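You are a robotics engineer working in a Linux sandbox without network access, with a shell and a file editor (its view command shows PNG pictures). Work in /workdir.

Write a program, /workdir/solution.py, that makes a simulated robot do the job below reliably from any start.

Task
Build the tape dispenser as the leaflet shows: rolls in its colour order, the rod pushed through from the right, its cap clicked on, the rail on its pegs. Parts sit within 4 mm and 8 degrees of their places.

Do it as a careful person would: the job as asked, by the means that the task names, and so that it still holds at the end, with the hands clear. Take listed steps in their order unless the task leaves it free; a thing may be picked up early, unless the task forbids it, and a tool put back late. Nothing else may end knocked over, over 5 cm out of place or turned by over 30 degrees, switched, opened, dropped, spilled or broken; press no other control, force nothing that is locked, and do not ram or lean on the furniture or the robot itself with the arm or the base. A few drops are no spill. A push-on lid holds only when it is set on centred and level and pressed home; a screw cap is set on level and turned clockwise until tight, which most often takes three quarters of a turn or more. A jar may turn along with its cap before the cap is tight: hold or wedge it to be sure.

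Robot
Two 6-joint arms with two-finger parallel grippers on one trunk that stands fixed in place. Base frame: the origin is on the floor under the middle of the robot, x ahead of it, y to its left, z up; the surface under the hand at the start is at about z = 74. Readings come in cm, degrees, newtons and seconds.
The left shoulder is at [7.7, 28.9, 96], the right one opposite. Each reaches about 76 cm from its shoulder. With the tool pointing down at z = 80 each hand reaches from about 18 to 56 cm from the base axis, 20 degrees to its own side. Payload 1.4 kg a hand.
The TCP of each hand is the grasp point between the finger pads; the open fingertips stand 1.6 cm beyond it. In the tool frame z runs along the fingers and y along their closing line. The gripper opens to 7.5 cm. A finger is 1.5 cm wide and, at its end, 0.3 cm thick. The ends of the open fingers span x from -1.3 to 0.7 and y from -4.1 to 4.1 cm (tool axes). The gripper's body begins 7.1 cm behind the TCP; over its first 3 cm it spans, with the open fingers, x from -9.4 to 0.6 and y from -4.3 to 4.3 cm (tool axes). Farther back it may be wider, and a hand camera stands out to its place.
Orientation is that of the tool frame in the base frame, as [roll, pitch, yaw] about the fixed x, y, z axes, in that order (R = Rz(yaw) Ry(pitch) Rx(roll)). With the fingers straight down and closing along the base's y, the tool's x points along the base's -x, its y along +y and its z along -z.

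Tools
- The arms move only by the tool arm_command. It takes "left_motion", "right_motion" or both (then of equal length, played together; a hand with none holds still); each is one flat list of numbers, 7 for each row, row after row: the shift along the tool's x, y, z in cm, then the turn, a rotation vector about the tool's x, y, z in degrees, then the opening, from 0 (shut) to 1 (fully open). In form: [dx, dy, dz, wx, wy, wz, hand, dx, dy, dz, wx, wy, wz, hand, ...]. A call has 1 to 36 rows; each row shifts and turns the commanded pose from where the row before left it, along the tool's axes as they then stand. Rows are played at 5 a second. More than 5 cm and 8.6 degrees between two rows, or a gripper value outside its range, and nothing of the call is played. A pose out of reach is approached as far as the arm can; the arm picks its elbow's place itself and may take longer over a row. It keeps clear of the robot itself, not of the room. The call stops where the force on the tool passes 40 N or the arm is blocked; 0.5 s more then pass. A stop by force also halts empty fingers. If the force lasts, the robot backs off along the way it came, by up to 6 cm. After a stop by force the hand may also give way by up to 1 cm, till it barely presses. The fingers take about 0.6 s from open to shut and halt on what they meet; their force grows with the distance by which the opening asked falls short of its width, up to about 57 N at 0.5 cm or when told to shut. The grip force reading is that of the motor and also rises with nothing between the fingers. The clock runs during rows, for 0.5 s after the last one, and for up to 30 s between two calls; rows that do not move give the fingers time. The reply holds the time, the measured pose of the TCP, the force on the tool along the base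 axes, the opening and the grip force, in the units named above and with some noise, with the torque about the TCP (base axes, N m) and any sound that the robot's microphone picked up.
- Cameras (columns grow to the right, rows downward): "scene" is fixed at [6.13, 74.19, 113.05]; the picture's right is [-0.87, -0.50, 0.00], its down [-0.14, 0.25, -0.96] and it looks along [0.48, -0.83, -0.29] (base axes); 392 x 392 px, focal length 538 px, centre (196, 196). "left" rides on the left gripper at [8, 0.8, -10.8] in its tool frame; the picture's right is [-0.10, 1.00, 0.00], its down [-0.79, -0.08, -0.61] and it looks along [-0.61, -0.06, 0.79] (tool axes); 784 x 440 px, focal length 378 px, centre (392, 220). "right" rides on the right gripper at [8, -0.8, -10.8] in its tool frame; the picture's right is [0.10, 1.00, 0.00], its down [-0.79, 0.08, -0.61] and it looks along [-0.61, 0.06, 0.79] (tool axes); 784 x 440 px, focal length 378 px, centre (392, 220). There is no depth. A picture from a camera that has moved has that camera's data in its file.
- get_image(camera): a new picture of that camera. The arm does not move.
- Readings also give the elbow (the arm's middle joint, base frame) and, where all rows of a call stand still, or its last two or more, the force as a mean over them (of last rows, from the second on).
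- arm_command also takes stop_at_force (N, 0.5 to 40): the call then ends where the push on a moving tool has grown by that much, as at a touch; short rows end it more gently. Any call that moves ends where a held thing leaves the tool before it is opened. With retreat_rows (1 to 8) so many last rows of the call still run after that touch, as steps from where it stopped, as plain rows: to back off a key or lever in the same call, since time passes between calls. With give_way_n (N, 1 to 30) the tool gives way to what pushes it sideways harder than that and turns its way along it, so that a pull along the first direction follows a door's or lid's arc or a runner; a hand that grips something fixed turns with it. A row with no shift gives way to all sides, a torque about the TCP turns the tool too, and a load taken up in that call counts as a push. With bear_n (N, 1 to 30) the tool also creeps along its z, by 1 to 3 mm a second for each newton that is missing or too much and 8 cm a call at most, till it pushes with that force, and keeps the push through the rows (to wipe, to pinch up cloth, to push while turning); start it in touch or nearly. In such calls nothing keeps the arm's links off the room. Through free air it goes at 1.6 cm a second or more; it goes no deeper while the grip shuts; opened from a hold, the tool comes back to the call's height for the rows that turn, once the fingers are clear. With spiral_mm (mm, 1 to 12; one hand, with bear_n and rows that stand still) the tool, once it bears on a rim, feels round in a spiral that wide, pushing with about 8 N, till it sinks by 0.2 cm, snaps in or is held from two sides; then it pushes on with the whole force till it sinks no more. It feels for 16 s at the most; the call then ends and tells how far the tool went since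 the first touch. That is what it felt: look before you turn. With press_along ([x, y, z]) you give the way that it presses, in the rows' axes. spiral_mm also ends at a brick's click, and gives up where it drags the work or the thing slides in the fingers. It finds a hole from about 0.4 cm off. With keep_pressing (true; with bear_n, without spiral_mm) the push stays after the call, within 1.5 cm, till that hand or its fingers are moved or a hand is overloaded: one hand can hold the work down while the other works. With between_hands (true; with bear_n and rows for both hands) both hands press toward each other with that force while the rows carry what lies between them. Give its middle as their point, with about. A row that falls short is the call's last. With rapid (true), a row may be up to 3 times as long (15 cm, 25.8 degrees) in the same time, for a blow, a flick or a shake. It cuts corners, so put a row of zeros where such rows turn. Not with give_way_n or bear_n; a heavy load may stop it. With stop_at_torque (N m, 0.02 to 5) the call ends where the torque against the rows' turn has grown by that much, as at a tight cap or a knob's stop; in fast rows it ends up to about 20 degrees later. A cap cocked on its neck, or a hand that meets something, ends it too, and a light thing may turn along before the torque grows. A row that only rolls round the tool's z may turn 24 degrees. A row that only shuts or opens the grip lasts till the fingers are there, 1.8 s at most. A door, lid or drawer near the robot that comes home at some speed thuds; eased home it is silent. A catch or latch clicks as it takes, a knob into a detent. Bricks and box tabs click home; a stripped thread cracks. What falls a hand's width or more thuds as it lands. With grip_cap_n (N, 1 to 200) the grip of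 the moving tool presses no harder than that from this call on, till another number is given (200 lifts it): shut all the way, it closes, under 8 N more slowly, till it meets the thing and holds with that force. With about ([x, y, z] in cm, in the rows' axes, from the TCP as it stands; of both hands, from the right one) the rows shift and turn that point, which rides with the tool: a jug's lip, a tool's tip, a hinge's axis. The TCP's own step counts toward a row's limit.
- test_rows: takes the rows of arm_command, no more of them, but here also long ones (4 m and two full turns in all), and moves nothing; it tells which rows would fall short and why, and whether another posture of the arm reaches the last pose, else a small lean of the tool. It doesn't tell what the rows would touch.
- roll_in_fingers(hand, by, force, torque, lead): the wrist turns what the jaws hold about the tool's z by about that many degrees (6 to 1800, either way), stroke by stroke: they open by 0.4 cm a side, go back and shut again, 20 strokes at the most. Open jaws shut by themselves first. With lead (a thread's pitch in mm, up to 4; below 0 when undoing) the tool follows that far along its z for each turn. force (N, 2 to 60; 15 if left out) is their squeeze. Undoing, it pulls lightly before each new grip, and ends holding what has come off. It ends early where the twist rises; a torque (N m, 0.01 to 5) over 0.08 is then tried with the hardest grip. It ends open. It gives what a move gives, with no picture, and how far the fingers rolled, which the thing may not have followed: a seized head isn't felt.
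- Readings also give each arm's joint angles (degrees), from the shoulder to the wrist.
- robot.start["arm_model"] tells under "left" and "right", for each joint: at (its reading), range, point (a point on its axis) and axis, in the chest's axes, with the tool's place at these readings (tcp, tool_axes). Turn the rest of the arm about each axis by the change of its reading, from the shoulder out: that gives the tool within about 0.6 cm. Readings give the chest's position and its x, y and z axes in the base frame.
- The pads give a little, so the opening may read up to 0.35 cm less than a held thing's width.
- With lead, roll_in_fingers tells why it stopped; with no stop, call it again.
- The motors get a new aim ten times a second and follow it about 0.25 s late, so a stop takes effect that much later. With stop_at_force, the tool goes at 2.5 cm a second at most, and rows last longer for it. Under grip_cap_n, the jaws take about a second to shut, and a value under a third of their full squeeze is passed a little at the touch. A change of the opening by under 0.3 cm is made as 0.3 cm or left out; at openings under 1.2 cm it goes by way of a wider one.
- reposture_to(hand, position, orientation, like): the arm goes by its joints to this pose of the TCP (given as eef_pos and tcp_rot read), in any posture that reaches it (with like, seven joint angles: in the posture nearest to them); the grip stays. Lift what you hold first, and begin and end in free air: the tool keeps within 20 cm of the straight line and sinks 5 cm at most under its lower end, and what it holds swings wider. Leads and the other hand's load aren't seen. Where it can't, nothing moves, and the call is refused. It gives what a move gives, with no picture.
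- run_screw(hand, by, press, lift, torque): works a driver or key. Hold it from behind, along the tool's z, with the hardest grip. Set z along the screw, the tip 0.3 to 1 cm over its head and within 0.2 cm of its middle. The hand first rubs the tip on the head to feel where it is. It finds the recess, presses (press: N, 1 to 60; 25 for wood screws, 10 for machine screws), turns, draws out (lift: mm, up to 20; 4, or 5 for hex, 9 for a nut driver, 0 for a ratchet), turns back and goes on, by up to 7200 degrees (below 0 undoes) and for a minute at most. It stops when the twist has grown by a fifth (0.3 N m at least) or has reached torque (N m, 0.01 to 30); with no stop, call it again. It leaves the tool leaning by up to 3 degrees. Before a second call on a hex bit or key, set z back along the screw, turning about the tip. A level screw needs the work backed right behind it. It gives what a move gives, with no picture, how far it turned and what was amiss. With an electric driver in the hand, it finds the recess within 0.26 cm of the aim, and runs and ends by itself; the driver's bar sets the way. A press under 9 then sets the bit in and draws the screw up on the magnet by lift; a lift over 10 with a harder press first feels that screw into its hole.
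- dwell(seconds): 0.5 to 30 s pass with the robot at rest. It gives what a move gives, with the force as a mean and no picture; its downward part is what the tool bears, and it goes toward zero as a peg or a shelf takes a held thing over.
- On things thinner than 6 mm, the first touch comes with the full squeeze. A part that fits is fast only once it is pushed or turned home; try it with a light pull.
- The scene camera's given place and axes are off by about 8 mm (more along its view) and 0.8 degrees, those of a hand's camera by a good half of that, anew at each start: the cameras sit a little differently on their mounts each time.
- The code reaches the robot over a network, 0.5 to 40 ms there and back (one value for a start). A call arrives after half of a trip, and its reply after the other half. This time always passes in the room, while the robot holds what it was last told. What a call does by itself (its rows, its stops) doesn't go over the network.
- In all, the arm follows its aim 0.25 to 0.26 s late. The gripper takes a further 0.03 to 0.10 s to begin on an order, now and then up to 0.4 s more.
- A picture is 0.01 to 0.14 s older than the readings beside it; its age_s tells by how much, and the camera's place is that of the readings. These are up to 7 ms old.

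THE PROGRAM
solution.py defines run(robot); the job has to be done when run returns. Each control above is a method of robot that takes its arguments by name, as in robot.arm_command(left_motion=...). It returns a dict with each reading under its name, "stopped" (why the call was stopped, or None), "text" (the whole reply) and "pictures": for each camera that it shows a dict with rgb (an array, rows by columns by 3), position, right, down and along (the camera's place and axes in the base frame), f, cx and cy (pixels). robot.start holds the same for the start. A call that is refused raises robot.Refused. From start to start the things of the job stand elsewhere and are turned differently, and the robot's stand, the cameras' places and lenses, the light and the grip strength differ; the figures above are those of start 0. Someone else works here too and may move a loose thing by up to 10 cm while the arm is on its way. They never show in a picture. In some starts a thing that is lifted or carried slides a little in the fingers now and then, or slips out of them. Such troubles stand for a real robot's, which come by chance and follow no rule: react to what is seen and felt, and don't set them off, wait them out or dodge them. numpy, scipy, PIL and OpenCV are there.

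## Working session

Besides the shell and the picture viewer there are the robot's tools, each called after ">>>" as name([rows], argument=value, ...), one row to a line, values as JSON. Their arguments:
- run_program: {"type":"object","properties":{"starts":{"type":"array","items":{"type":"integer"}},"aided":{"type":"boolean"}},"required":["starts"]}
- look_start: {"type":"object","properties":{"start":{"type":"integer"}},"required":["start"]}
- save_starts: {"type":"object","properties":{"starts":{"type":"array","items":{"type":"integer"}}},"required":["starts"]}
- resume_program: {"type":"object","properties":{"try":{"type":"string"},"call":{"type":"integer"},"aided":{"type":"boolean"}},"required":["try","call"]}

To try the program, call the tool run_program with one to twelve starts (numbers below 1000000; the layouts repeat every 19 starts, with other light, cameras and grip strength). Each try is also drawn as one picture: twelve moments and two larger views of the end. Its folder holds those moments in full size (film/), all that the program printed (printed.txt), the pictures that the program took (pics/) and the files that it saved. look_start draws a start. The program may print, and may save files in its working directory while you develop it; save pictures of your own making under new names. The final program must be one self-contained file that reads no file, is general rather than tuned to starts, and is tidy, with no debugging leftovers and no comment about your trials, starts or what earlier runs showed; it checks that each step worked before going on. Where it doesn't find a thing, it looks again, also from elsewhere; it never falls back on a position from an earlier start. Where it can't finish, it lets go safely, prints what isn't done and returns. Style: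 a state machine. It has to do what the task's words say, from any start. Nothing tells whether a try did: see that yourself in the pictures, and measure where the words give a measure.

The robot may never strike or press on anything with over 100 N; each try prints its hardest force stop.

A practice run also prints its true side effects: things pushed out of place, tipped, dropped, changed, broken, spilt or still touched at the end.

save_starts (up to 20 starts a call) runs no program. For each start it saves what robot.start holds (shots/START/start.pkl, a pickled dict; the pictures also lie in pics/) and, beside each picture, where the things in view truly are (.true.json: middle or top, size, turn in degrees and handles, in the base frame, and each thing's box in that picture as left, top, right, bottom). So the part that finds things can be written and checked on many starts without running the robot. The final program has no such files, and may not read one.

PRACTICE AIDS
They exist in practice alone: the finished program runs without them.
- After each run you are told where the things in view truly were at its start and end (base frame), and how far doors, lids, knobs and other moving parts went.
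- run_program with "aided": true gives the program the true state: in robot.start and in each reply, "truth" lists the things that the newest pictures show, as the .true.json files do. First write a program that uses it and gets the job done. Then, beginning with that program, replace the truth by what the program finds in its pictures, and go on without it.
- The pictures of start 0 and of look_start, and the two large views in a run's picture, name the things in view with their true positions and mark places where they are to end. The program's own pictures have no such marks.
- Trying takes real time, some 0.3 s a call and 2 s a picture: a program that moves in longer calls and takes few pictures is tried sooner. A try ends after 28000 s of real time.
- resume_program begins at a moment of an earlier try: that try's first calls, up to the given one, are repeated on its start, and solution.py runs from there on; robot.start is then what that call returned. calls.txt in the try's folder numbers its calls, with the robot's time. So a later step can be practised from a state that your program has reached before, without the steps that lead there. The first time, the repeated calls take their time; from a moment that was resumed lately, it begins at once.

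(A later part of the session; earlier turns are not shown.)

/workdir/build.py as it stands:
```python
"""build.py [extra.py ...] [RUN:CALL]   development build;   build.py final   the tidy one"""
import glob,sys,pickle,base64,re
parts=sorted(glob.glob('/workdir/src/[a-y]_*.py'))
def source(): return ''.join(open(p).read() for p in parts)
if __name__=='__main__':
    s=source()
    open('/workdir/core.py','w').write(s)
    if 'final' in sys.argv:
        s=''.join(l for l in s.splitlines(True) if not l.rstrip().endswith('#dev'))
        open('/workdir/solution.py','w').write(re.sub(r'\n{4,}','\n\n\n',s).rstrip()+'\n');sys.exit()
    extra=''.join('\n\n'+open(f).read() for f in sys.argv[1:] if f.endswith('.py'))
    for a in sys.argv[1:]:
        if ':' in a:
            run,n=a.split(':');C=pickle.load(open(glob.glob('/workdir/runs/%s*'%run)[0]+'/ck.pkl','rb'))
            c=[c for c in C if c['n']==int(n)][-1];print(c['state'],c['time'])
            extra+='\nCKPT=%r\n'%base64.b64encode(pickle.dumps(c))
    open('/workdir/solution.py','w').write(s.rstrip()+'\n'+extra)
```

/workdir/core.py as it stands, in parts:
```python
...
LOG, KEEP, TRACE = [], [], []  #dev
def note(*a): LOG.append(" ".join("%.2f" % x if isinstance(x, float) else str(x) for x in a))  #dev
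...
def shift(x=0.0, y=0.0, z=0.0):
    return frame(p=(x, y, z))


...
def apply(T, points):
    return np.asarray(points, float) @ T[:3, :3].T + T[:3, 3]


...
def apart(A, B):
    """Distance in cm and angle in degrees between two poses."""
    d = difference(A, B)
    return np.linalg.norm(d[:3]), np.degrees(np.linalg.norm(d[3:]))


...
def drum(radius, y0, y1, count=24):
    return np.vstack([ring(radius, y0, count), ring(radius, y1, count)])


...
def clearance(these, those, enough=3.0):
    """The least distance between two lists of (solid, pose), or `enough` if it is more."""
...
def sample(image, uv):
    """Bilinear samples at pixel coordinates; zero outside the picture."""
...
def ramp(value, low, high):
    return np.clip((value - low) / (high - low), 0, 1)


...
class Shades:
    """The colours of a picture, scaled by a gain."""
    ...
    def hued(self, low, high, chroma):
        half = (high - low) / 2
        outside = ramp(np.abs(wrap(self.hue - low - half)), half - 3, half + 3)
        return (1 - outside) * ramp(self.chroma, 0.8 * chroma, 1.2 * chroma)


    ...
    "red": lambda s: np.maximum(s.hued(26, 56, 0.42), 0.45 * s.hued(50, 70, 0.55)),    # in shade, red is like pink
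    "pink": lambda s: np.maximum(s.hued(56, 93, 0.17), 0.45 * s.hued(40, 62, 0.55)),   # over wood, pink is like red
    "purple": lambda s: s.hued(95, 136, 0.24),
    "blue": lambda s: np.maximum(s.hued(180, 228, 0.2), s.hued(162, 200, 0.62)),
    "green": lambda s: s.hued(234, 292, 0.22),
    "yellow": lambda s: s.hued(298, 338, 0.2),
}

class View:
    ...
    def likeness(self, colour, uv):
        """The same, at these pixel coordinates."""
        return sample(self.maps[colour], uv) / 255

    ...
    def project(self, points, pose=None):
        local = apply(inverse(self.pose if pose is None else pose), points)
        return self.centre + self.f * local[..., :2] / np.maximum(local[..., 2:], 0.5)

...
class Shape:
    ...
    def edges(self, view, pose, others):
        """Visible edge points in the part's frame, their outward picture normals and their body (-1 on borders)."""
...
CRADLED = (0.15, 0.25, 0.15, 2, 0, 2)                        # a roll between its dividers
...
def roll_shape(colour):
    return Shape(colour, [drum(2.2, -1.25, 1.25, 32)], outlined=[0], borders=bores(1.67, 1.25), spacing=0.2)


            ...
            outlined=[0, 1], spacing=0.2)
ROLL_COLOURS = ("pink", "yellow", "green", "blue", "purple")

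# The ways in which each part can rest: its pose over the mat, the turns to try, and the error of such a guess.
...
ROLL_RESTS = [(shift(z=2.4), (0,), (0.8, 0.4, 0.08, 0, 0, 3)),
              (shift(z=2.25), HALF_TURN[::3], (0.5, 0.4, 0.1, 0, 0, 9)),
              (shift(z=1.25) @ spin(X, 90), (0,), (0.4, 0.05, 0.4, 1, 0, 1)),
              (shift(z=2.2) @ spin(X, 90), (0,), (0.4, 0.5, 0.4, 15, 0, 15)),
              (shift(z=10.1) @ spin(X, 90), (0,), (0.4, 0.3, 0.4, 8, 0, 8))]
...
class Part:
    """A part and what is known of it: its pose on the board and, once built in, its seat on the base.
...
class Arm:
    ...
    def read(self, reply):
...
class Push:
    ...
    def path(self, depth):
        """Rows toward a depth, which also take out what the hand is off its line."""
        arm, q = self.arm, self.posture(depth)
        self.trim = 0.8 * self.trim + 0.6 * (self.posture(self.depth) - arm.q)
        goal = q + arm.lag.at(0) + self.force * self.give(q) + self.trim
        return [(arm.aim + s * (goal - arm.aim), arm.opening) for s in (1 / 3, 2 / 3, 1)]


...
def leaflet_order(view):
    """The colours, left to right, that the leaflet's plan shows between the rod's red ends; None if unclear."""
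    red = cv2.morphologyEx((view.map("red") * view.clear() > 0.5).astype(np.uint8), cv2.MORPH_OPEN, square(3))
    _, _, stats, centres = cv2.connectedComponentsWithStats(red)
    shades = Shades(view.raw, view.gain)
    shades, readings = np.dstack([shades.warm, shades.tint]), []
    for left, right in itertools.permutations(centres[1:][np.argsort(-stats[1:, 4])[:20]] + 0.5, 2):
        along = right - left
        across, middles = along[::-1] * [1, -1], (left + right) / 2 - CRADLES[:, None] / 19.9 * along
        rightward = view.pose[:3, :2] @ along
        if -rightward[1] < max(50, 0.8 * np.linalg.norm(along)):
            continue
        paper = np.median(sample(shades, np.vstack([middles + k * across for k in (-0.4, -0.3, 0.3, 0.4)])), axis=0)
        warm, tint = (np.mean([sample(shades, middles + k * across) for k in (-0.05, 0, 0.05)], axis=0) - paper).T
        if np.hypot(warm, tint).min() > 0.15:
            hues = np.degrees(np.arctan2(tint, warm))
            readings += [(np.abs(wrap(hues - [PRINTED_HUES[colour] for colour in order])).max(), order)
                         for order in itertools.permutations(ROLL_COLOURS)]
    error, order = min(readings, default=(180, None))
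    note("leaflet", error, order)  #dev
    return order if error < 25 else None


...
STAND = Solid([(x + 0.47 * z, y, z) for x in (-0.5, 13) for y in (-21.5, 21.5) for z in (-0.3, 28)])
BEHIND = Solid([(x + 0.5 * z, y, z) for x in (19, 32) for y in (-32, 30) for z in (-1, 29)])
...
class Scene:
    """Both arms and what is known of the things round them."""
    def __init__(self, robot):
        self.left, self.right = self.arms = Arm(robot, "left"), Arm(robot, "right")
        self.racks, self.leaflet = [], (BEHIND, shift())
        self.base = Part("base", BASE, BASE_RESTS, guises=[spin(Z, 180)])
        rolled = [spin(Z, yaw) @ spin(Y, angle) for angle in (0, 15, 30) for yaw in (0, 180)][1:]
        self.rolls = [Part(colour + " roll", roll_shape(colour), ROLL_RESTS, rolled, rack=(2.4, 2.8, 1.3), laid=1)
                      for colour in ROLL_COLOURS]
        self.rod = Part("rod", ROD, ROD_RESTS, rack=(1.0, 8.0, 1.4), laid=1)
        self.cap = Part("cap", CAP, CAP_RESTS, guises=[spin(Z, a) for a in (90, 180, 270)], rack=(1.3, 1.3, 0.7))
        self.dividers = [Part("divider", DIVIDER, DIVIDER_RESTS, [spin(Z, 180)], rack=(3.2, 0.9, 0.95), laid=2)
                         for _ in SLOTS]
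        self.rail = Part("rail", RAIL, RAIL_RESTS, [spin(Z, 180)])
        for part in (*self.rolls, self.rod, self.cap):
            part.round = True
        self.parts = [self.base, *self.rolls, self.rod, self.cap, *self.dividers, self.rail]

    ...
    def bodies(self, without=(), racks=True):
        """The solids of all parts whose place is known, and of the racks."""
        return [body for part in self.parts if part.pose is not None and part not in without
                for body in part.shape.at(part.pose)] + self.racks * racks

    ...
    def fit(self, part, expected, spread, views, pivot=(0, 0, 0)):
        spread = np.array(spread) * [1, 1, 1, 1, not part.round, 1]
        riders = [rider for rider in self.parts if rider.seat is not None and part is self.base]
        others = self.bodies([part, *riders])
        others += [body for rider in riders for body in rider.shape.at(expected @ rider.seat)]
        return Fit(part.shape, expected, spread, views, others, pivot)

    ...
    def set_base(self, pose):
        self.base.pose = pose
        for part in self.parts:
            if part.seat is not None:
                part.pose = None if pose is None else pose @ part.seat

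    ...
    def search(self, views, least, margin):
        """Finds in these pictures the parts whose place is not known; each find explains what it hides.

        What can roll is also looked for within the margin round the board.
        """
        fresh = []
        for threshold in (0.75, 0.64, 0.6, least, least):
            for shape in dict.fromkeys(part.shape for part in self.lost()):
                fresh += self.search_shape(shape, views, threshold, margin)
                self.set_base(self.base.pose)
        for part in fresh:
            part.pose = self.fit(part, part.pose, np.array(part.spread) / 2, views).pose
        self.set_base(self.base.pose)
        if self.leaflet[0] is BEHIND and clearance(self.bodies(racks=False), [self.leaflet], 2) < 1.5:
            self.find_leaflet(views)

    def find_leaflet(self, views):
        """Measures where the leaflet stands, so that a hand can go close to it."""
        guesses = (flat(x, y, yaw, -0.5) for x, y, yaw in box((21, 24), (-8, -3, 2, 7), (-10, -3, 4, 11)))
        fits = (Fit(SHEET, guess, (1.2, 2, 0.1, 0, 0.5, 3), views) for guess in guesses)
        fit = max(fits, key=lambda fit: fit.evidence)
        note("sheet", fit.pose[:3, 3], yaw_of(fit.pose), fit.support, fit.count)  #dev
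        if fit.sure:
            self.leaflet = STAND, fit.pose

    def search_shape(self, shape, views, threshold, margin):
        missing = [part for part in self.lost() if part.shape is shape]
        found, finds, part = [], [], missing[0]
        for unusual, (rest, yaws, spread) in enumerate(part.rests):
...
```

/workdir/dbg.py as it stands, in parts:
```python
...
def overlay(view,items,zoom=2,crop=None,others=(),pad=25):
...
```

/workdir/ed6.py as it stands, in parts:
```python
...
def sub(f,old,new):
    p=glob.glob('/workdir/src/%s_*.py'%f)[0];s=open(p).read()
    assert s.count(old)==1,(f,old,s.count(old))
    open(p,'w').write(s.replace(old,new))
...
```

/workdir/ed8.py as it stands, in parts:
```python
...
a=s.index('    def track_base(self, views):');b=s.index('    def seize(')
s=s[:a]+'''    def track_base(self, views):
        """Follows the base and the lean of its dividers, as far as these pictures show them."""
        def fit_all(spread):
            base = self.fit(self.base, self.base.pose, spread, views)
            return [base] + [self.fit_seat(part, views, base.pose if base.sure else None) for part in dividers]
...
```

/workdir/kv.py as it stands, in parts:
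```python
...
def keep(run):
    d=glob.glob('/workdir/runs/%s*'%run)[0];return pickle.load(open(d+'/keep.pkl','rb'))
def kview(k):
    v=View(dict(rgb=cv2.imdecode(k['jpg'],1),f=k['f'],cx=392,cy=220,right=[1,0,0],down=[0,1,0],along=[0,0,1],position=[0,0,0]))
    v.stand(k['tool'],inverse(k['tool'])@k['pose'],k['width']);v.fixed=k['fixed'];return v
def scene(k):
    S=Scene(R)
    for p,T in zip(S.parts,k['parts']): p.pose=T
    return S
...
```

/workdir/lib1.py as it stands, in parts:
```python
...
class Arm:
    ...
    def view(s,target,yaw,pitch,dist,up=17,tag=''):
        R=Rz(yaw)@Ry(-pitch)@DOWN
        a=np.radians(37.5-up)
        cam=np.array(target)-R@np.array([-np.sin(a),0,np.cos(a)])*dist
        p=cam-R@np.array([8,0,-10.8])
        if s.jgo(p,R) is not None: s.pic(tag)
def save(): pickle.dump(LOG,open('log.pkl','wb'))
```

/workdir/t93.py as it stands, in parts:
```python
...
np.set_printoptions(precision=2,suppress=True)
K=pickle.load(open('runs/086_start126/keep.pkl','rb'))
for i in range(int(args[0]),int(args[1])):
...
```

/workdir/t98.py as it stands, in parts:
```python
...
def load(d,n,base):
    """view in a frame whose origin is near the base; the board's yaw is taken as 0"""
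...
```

```bash
cd /workdir && cp -r src src_bak11 && cp core.py core_096.py && cat > ed14.py <<'EOF'
from ed6 import sub
sub('c','''    "pink": lambda s: np.maximum(s.hued(56, 93, 0.17), 0.45 * s.hued(40, 62, 0.55)),   # over wood, pink is like red
    "purple": lambda s: s.hued(95, 136, 0.24),
''','''    "rosy": lambda s: np.max([s.hued(56, 96, 0.17), s.hued(88, 136, 0.24),
                              0.45 * s.hued(40, 62, 0.55)], axis=0),                   # over wood, pink is like red
    "violet": lambda s: s.hued(56, 136, 0.24) * ramp(s.hue, 56, 136),
''')
sub('c','''    "green": lambda s: s.hued(234, 292, 0.22),
''','''    "green": lambda s: np.maximum(s.hued(234, 292, 0.22), 0.45 * s.hued(280, 306, 0.22)),
''')
sub('e','''ROLL_COLOURS = ("pink", "yellow", "green", "blue", "purple")
''','''ROSY = roll_shape("rosy")   # in warm light purple looks pink, so these two rolls are sought alike and then compared
ROLLS = {"pink": ROSY, "purple": ROSY, **{colour: roll_shape(colour) for colour in ("yellow", "green", "blue")}}
''')
sub('g','itertools.permutations(ROLL_COLOURS)','itertools.permutations(ROLLS)')
sub('h','''        self.rolls = [Part(colour + " roll", roll_shape(colour), ROLL_RESTS, rolled, rack=(2.4, 2.8, 1.3), laid=1)
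                      for colour in ROLL_COLOURS]
''','''        self.rolls = [Part(colour + " roll", shape, ROLL_RESTS, rolled, rack=(2.4, 2.8, 1.3), laid=1)
                      for colour, shape in ROLLS.items()]
''')
sub('h','''        self.racks, self.leaflet = [], (BEHIND, shift())
''','''        self.racks, self.leaflet, self.mixed = [], (BEHIND, shift()), False
''')
sub('h','''        fresh = []
        for threshold''','''        fresh, rosy = [], [roll for roll in self.rolls if roll.shape is ROSY]
        self.mixed |= all(roll.pose is None and roll.seat is None for roll in rosy)
        for threshold''')
sub('h','''        self.set_base(self.base.pose)
        if self.leaflet[0] is BEHIND and clearance(self.bodies(racks=False), [self.leaflet], 2) < 1.5:
            self.find_leaflet(views)
''','''        self.set_base(self.base.pose)
        if self.mixed and all(roll.pose is not None for roll in rosy):
            self.tell_apart(*rosy, views)
        if self.leaflet[0] is BEHIND and clearance(self.bodies(racks=False), [self.leaflet], 2) < 1.5:
            self.find_leaflet(views)

    def tell_apart(self, pink, purple, views):
        """Of the two rosy rolls, the bluer is the purple one."""
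        def blueness(roll):
            points = apply(roll.pose, drum(1.9, -0.5, 0.5))
            violet, rosy = (sum(view.likeness(colour, view.project(points)).sum() for view in views)
                            for colour in ("violet", "rosy"))
            return violet / (rosy + 1)

        note("rosy", blueness(pink), blueness(purple))  #dev
        if blueness(pink) > blueness(purple):
            pink.pose, pink.spread, purple.pose, purple.spread = purple.pose, purple.spread, pink.pose, pink.spread
        self.mixed = False
''')
EOF
python3 ed14.py && python3 -c "
import build;open('core.py','w').write(build.source())" && cat dbg.py && cat > t102.py <<'EOF'
from kv import *
import os,core,time
from multiprocessing import Pool
np.set_printoptions(precision=2,suppress=True,linewidth=200)
OLD=[0,1,5,2,3,4]+list(range(6,15))
def one(d):
    try:
        K=pickle.load(open(d+'/keep.pkl','rb'))
        n=next(i for i,k in enumerate(K) if all(T is not None for T in k['parts']))
        if n<6 or K[0]['parts'][0] is not None: return d,None
        views=[kview(k) for k in K[:n] if k['fixed']];ref=[K[n]['parts'][i] for i in OLD]
    except Exception as e: return d,None
    S=Scene(R)
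    for p,T in zip(S.parts,ref):
        if p.shape is not ROSY and p.name!='green roll': p.pose=T
    S.leaflet=STAND,shift(x=50)
    del core.LOG[:]
    S.search(views,.6,0)
    err=[None if p.pose is None else round(apart(p.pose,T)[0],2) for p,T in zip(S.parts,ref) if p.shape is ROSY or p.name=='green roll']
    return d,(err,[l.split()[-2] for l in core.LOG if l.startswith('found')],[l for l in core.LOG if l.startswith('rosy')])
if __name__=='__main__':
    D=sorted(glob.glob('runs/0[4-9]*/keep.pkl'));D=[os.path.dirname(d) for d in D]
    out={}
    with Pool(2) as P:
        for d,r in P.imap(one,D):
            if r: print(d[5:],*r,flush=True)
EOF
time OMP_NUM_THREADS=1 timeout 570 python3 t102.py > t102.txt; wc -l t102.txt; sed "s/np.float64//g;s/[][()',]//g" t102.txt | awk '{printf "%s | ", $0; if(NR%2==0)print ""}' | sed 's/_start/_/g;s/ 0\./ ./g'
```

```text
from core import *
from PIL import Image
from mont import mont
import pickle,json
np.set_printoptions(precision=2,suppress=True,linewidth=200)
def rpy(a): return (spin(Z,a[2])@spin(Y,a[1])@spin(X,a[0]))[:3,:3]
def overlay(view,items,zoom=2,crop=None,others=(),pad=25):
    im=cv2.resize(view.raw.astype(np.uint8),None,fx=zoom,fy=zoom,interpolation=cv2.INTER_CUBIC)
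    allp=[]
    for shape,pose in items:
        p,n,o=shape.edges(view,pose,others)
        if not len(p): continue
        uv=view.project(apply(pose,p));allp.append(uv)
        off,sc=edge_candidates(view,shape.colours,uv,n,o,4)
        val=(sc*np.exp(-.5*(off/1.2)**2)).max(1)
        for q,w in zip(uv,val):
            cv2.circle(im,(int(round((q[0]*zoom-.5)*16)),int(round((q[1]*zoom-.5)*16))),20,(0,255,0) if w>0.2 else (255,0,255),-1,cv2.LINE_AA,4)
    if crop is True and allp:
        a=np.vstack(allp);lo=np.maximum(a.min(0)-pad,0);hi=a.max(0)+pad;crop=(*lo,*hi)
    if crop is not None and crop is not True:
        x0,y0,x1,y1=[int(c*zoom) for c in crop];im=im[y0:y1,x0:x1]
    return Image.fromarray(im)
def finger_shape(width,outer,inner,tip):
    b=[]
    for s in (1,-1):
        o=np.array(outer)*[1,s,1]+[0,s*width/2,0];i=np.array(inner)*[1,s,1]+[0,s*width/2,0];t=np.array(tip)*[1,s,1]+[0,s*width/2,0]
        b+= [(o[::-s],X),(i[::s],-s*Y),(t[::s],X)]
    return Shape('dark',[box((0,.1),(0,.1),(-30,-29))],borders=b,spacing=0.15)
55 t102.txt
049_24 .01 .0 .0 .85 .83 .88 rosy .24158685 .59740376 | 049_33 .0 .0 .0 .83 .92 .78 rosy .19648987 .5670975 | 
066_90 .01 .01 .0 .87 .85 .90 rosy .12339887 .51017255 | 066_93 .01 .0 .0 .87 .83 .91 rosy .1787494 .5584809 | 
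066_94 .0 .01 .0 .89 .88 .94 rosy .1759484 .49262002 | 066_98 .0 .0 .0 .86 .83 .83 rosy .5456409 .17400065 | 
066_99 .01 .01 .0 .82 .82 .91 rosy .16649933 .55485046 | 077_238 .01 .0 .0 .85 .81 .88 rosy .13978717 .5682908 | 
077_263 .01 .01 .0 .83 .81 .90 rosy .17785212 .476826 | 077_274 .0 .01 .0 .88 .87 .83 rosy .12682511 .43591928 | 
077_281 .01 .01 .0 .86 .86 .91 rosy .18261385 .45638627 | 077_285 .01 .0 .0 .85 .76 .87 rosy .14825065 .5723489 | 
077_309 .01 .01 .0 .85 .82 .88 rosy .1676476 .5061098 | 077_314 .01 .01 .0 .86 .86 .90 rosy .52310276 .14162457 | 
077_333 .0 .0 .0 .87 .86 .90 rosy .54086375 .12165212 | 077_334 .01 .0 .0 .86 .84 .87 rosy .61516887 .28832057 | 
077_90 .0 .01 .0 .86 .81 .92 rosy .1381976 .50506806 | 078_100 .01 .01 .0 .86 .83 .90 rosy .23710784 .5883792 | 
078_101 .0 .0 .0 .86 .84 .94 rosy .19141759 .5581472 | 078_102 .0 .0 .0 .88 .87 .88 rosy .539906 .1414087 | 
078_103 .01 .0 .0 .88 .87 .86 rosy .4838371 .1051696 | 078_104 .01 .01 .0 .87 .86 .86 rosy .50379175 .1710473 | 
078_105 .0 .0 .0 .89 .88 .89 rosy .5351991 .16588902 | 078_106 .01 .01 .0 .86 .81 .85 rosy .44490004 .1591638 | 
078_107 .0 .0 .0 .90 .86 .86 rosy .5474672 .2030757 | 078_108 .01 .0 .0 .84 .82 .92 rosy .14666763 .5465188 | 
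078_109 .0 .0 .0 .88 .82 .94 rosy .17443044 .56629384 | 078_110 .01 .01 .0 .83 .82 .89 rosy .14212282 .5358672 | 
078_111 .01 .0 .0 .80 .77 .84 rosy .19215672 .56973946 | 082_112 .0 .0 .0 .86 .81 .91 rosy .1988265 .5640829 | 
082_113 .01 .01 .0 .88 .85 .92 rosy .23346528 .563058 | 082_114 .0 .0 .0 .83 .81 .89 rosy .20589876 .57918334 | 
082_115 .01 .01 .0 .88 .87 .89 rosy .2064952 .49879712 | 082_116 .0 .01 .0 .81 .78 .90 rosy .17939521 .53463024 | 
082_117 .0 .0 .0 .90 .87 .85 rosy .5413688 .15126935 | 082_118 .01 .0 .0 .82 .82 .88 rosy .19341192 .523848 | 
082_119 .01 .01 .0 .86 .83 .90 rosy .23744468 .5442222 | 082_120 .01 .01 .0 .87 .82 .89 rosy .15932342 .49444357 | 
082_121 .0 .01 .0 .89 .88 .90 rosy .19187348 .49434343 | 082_122 .01 .0 .0 .88 .87 .84 rosy .17197521 .5226543 | 
082_123 .01 .0 .0 .87 .84 .85 rosy .15983963 .5854804 | 086_124 .01 .01 .0 .90 .90 .90 rosy .5994037 .23252124 | 
086_125 .0 .0 .0 .83 .82 .90 rosy .57170534 .16950293 | 086_126 .0 .0 .0 .90 .86 .87 rosy .5658152 .18548742 | 
086_127 .01 .0 .0 .86 .83 .93 rosy .18982838 .5573139 | 086_128 .01 .01 .01 .88 .83 .89 rosy .20787032 .5407273 | 
086_129 .0 .0 .0 .89 .83 .95 rosy .1936646 .5817102 | 086_130 .01 .0 .0 .85 .83 .93 rosy .19806632 .5400747 | 
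086_131 .0 .0 .0 .86 .85 .92 rosy .62955385 .23043746 | 086_132 .0 .0 .0 .88 .83 .90 rosy .22940214 .548123 | 
086_133 .01 .02 .0 .86 .82 .91 rosy .5405712 .21662004 | 086_134 .01 .0 .0 .88 .86 .85 rosy .21460158 .570168 | 
086_135 .01 .01 .0 .87 .85 .93 rosy .19299877 .49387124 | 088_140 .0 .0 .0 .87 .85 .87 rosy .20141678 .57416946 | 
088_147 .01 .0 .0 .89 .84 .93 rosy .14943868 .5025822 | 
real	1m47.514s
user	3m20.974s
sys	0m3.911s
```

```bash
cd /workdir && python3 - <<'EOF'
from ed6 import sub
sub('e','''ROLLS = {"pink": ROSY, "purple": ROSY, **{colour: roll_shape(colour) for colour in ("yellow", "green", "blue")}}
''','''ROLLS = {"pink": ROSY, **{colour: roll_shape(colour) for colour in ("yellow", "green", "blue")}, "purple": ROSY}
''')
import build;open('core.py','w').write(build.source())
EOF
python3 t98.py 157 149 | cut -c1-330
cat > t103.py <<'EOF'
import glob,re,collections,numpy as np,sys
D=collections.defaultdict(list)
for d in sorted(sum([glob.glob('runs/%s_*'%r) for r in sys.argv[1:]],[])):
    try: L=open(d+'/log.txt').read().split('\n')
    except: continue
    st='?'
    for l in L:
        w=l.split()
        if not w: continue
        if w[0]=='==': st=w[1]
        if w[0] in('seated','relocate','final'): D[w[0],w[1]].append((float(w[-2]),int(w[-1]),d[-3:]))
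        if w[0]=='hold': D['hold',st].append((float(w[-2]),int(w[-1]),d[-3:]))
        if w[0]=='found': D['found',w[1]].append((float(w[-2]),0,d[-3:]))
        if w[0]=='leaflet': D['leaflet',''].append((1-float(w[1])/50,0,d[-3:]))
for k,v in sorted(D.items()):
    v.sort();print(*k,len(v),'med %.2f'%v[len(v)//2][0],' '.join('%.2f/%d@%s'%x for x in v[:4]).replace('0.','.'))
EOF
python3 t103.py 077 078 082 086
```

```text
157 643_left pin(-0.02 -0.06 0.03 a0 s1.00 n52) yel(-0.07 0.22 0.06 a1 s1.00 n41) gre(-0.02 0.19 0.03 a0 s1.00 n56) blu(0.01 0.20 0.01 a0 s0.96 n53) pur(-0.03 0.23 0.03 a0 s1.00 n49) rod(-0.07 -0.15 -0.02 a1 s1.00 n25) cap(0.05 -0.12 0.00 a0 s1.00 n49) rai(0.00 0.10 0.12 a1 s0.99 n140)
157 646_right pin(-0.02 -0.06 0.02 a0 s0.96 n51) yel(-0.07 0.09 0.06 a0 s0.96 n56) gre(-0.04 0.16 0.06 a1 s1.00 n56) blu(0.02 0.20 0.02 a0 s0.91 n54) pur(-0.02 0.23 0.04 a1 s1.00 n51) rod(-0.06 -0.14 -0.02 a1 s0.93 n27) cap(0.04 -0.11 0.00 a0 s1.00 n46) rai(-0.01 0.07 0.10 a1 s0.97 n102)
149 671_left pin(-0.03 -0.27 0.00 a0 s1.00 n52) yel(-0.04 -0.07 0.02 a0 s0.72 n43) gre(-0.04 0.22 -0.00 a0 s1.00 n56) blu(-0.02 0.19 -0.02 a0 s0.89 n54) pur(-0.03 0.20 0.01 a0 s1.00 n49) rod(0.00 -0.07 0.01 a0 s0.92 n24) cap(0.10 -0.15 0.04 a0 s1.00 n50) rai(-0.02 -0.07 0.09 a1 s0.99 n106)
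final blue 180 med 0.92 .70/50@123 .73/22@274 .77/22@274 .77/53@334
final cap 180 med 1.00 .64/58@123 .64/59@123 .64/59@123 .65/55@334
final divider 1080 med 0.94 .43/99@133 .48/100@133 .49/55@314 .49/99@133
final green 180 med 1.00 .86/65@133 .89/46@122 .89/74@113 .89/76@109
final pink 180 med 1.00 .55/20@123 .55/20@123 .66/53@285 .70/54@124
final purple 180 med 0.96 .43/49@t90 .45/49@128 .45/49@281 .47/49@108
final rail 53 med 0.97 .89/85@134 .92/99@118 .94/84@114 .94/87@129
final rod 180 med 0.96 .56/27@133 .64/28@130 .67/24@334 .67/27@124
final yellow 180 med 1.00 .33/55@281 .43/28@133 .43/28@135 .54/52@130
found base 50 med 0.97 .81/0@314 .89/0@281 .91/0@100 .91/0@128
found blue 46 med 0.76 .65/0@113 .69/0@116 .70/0@133 .70/0@134
found cap 46 med 0.95 .77/0@334 .85/0@133 .88/0@100 .88/0@281
found divider 276 med 0.76 .63/0@133 .64/0@113 .64/0@132 .64/0@133
found green 46 med 0.87 .78/0@111 .82/0@122 .82/0@123 .82/0@134
found pink 47 med 0.80 .68/0@115 .72/0@111 .72/0@334 .74/0@285
found purple 46 med 0.80 .69/0@263 .71/0@106 .71/0@133 .72/0@334
found rail 49 med 0.95 .78/0@130 .81/0@113 .84/0@132 .85/0@131
found rod 46 med 0.94 .87/0@334 .88/0@133 .89/0@109 .90/0@100
found yellow 47 med 0.77 .63/0@124 .64/0@119 .64/0@133 .69/0@112
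hold aim_rod 100 med 0.92 .69/239@133 .75/300@119 .80/292@128 .81/290@113
hold set_cap 137 med 0.88 .65/55@114 .67/54@114 .67/55@309 .67/70@114
hold set_divider 861 med 0.95 .69/154@274 .83/145@119 .83/146@119 .84/148@100
hold set_rail 147 med 0.95 .82/165@113 .83/163@107 .83/163@107 .83/168@281
hold set_roll 489 med 0.98 .74/61@112 .74/61@113 .77/60@124 .77/61@112
hold take_rod 44 med 0.89 .79/200@333 .81/121@119 .81/133@t90 .82/199@104
leaflet  46 med 0.92 .74/0@132 .80/0@103 .84/0@281 .86/0@113
relocate base 130 med 0.99 .21/2292@112 .22/2580@130 .24/221@112 .25/191@130
relocate blue 50 med 0.98 .88/208@263 .90/197@281 .91/182@130 .92/440@112
relocate cap 78 med 0.96 .49/116@116 .51/116@116 .61/426@309 .70/116@281
relocate divider 296 med 0.97 .60/145@129 .63/145@334 .65/145@133 .67/145@118
relocate green 50 med 1.00 .94/85@135 .95/85@129 .96/70@130 .96/571@309
relocate pink 62 med 1.00 .55/146@115 .55/146@115 .62/146@115 .62/146@115
relocate purple 50 med 0.99 .72/85@133 .80/85@281 .84/85@309 .86/521@309
relocate rail 109 med 1.00 .55/106@105 .76/113@128 .77/666@130 .81/661@281
relocate rod 191 med 0.95 .67/57@333 .70/216@281 .72/214@131 .73/48@128
relocate yellow 51 med 0.99 .84/348@309 .85/313@112 .92/85@124 .92/85@129
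seated blue 45 med 0.97 .89/56@285 .91/56@112 .93/89@106 .93/89@107
seated divider 270 med 0.91 .84/140@113 .84/140@123 .84/140@130 .84/141@100
seated green 45 med 1.00 .98/56@120 .98/56@281 .98/57@116 .99/89@102
seated pink 44 med 0.98 .58/36@281 .81/54@128 .82/89@103 .92/36@127
seated purple 45 med 0.98 .57/89@133 .73/56@127 .90/89@314 .92/89@334
seated rail 44 med 0.93 .62/138@126 .69/129@119 .72/127@103 .75/118@114
seated yellow 45 med 0.98 .59/78@127 .91/56@123 .91/89@119 .93/56@133
```

```bash
cd /workdir && cat > t104.py <<'EOF'
from kv import *
def cases(run,key,limit):
    L=open(glob.glob('runs/%s'%run)[0]+'/log.txt').read().split('\n');last=None
    for l in L:
        if l.startswith('look'): last=int(l.split()[1])
        if l.startswith(key) and float(l.split()[-2])<limit: return last,l
ims=[]
for run,key,j in (('077_start281','final yellow',2),('086_start133','final yellow',2),('086_start127','seated yellow',2),('077_start281','seated pink',1),('086_start133','seated purple',5),('086_start126','seated rail',14)):
    i,l=cases(run,key,.65);K=keep(run);k=K[min(i+1,len(K)-1)];v=kview(K[i]);S=scene(k);p=S.parts[j]
    if key.startswith('seated'): 
        p.pose=next(q['parts'][j] for q in K[i+1:])
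    f=S.fit(p,p.pose,CRADLED,[v]);sh=Shades(v.raw,v.gain)
    pts,n,o=p.shape.edges(v,f.pose,S.bodies([p]));uv=v.project(apply(f.pose,pts))-3.5*n
    print(run,l,'now %.2f'%f.support,'hue',np.percentile(sample(sh.hue,uv)%360,[10,30,50,70,90]).round(),'chroma',np.percentile(sample(sh.chroma,uv),[10,50]))
    ims.append(overlay(v,[(p.shape,f.pose)],3,True,S.bodies([p])).resize((400,400)))
W=Image.new('RGB',(1200,800));[W.paste(im,(400*(i%3),400*(i//3))) for i,im in enumerate(ims)];W.save('v/a.png')
EOF
python3 t104.py
```

```text
077_start281 final yellow roll [-0.11  0.02  0.06  0.33 -0.03  0.48] 0.64 55 now 0.87 hue [325. 331. 335. 337. 338.] chroma [0.18 0.48]
086_start133 final yellow roll [ 0.01  0.08  0.04  0.12 -0.01 -0.16] 0.43 28 now 0.58 hue [326. 328. 340. 340. 341.] chroma [0.22 0.58]
086_start127 seated yellow roll [ 0.03 -0.51  0.04  2.49 -0.27 -1.7 ] 0.59 78 now 0.66 hue [315. 327. 330. 332. 333.] chroma [0.32 0.6 ]
077_start281 seated pink roll [ 0.01 -0.03  0.01 -0.03  0.   -0.34] 0.58 36 now 0.58 hue [64. 66. 68. 69. 72.] chroma [0.36 0.49]
086_start133 seated purple roll [-0.03  0.3   0.06 -0.18  0.02 -0.2 ] 0.57 89 now 0.92 hue [ 47.  62. 105. 107. 110.] chroma [0.11 0.35]
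086_start126 seated rail [0.05 0.08 0.05 0.12 0.23 0.11] 0.62 138 now 0.83 hue [348. 350. 351. 353. 354.] chroma [0.41 0.53]
```

View /workdir/v/a.png

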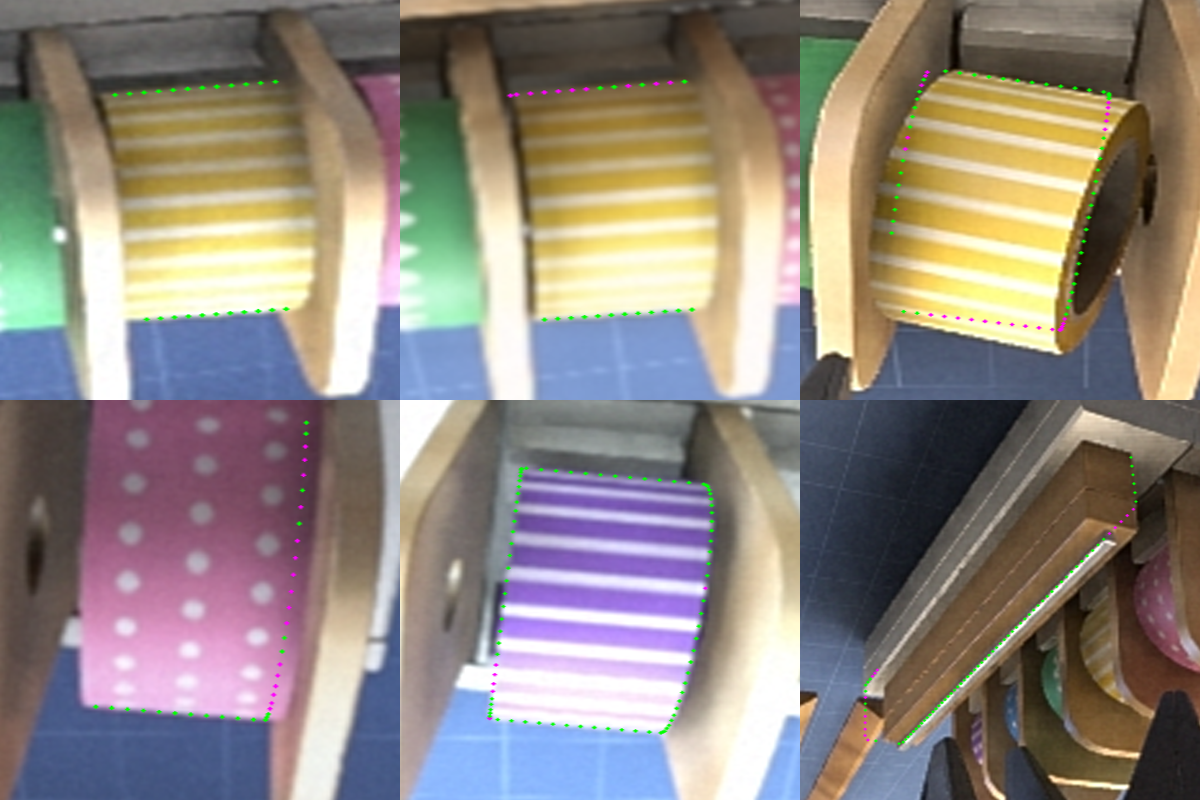

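```bash
cd /workdir && python3 - <<'EOF'
from ed6 import sub
sub('c','''    "yellow": lambda s: s.hued(298, 338, 0.2),
''','''    "yellow": lambda s: np.maximum(s.hued(298, 338, 0.2), 0.45 * s.hued(330, 345, 0.4)),   # in shade, like wood
''')
import build;open('core.py','w').write(build.source())
EOF
python3 t104.py | cut -c1-100
sed -e "s/OLD=.*/OLD=list(range(15))/" -e "s/p.name!='green roll'/p not in S.rolls/" -e "s/p.name=='green roll'/p in S.rolls/" t102.py > t105.py
time OMP_NUM_THREADS=1 timeout 570 python3 t105.py > t105.txt; python3 - <<'EOF'
import re,numpy as np
rows=[l for l in open('/workdir/t105.txt')]
E=[];S=[]
for l in rows:
    l=l.replace('np.float64','').replace('(','').replace(')','')
    g=re.findall(r'\[([^\]]*)\]',l)
    e=[float(x) if x.strip()!='None' else 99 for x in g[0].split(',')];s=[float(x.strip(" '")) for x in g[1].split(',')]
    E.append(e);S.append(min(s))
print(len(rows),'max err',np.max(E,0),'lowest support',np.sort(S)[:6])
EOF
```

```text
077_start281 final yellow roll [-0.11  0.02  0.06  0.33 -0.03  0.48] 0.64 55 now 0.87 hue [325. 331.
086_start133 final yellow roll [ 0.01  0.08  0.04  0.12 -0.01 -0.16] 0.43 28 now 1.00 hue [326. 328.
086_start127 seated yellow roll [ 0.03 -0.51  0.04  2.49 -0.27 -1.7 ] 0.59 78 now 0.64 hue [314. 327
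077_start281 seated pink roll [ 0.01 -0.03  0.01 -0.03  0.   -0.34] 0.58 36 now 0.58 hue [64. 66. 68
086_start133 seated purple roll [-0.03  0.3   0.06 -0.18  0.02 -0.2 ] 0.57 89 now 0.92 hue [ 47.  62
086_start126 seated rail [0.05 0.08 0.05 0.12 0.23 0.11] 0.62 138 now 0.83 hue [348. 350. 351. 353. 
55 max err [0.01 0.06 0.01 0.01 0.02] lowest support [0.64 0.65 0.65 0.67 0.68 0.69]
real	2m58.685s
user	5m42.121s
sys	0m6.283s
```

```bash
cd /workdir && cp -r src src_bak12 && python3 build.py xdev.py && python3 -m py_compile solution.py
```

```text
(no output)
```

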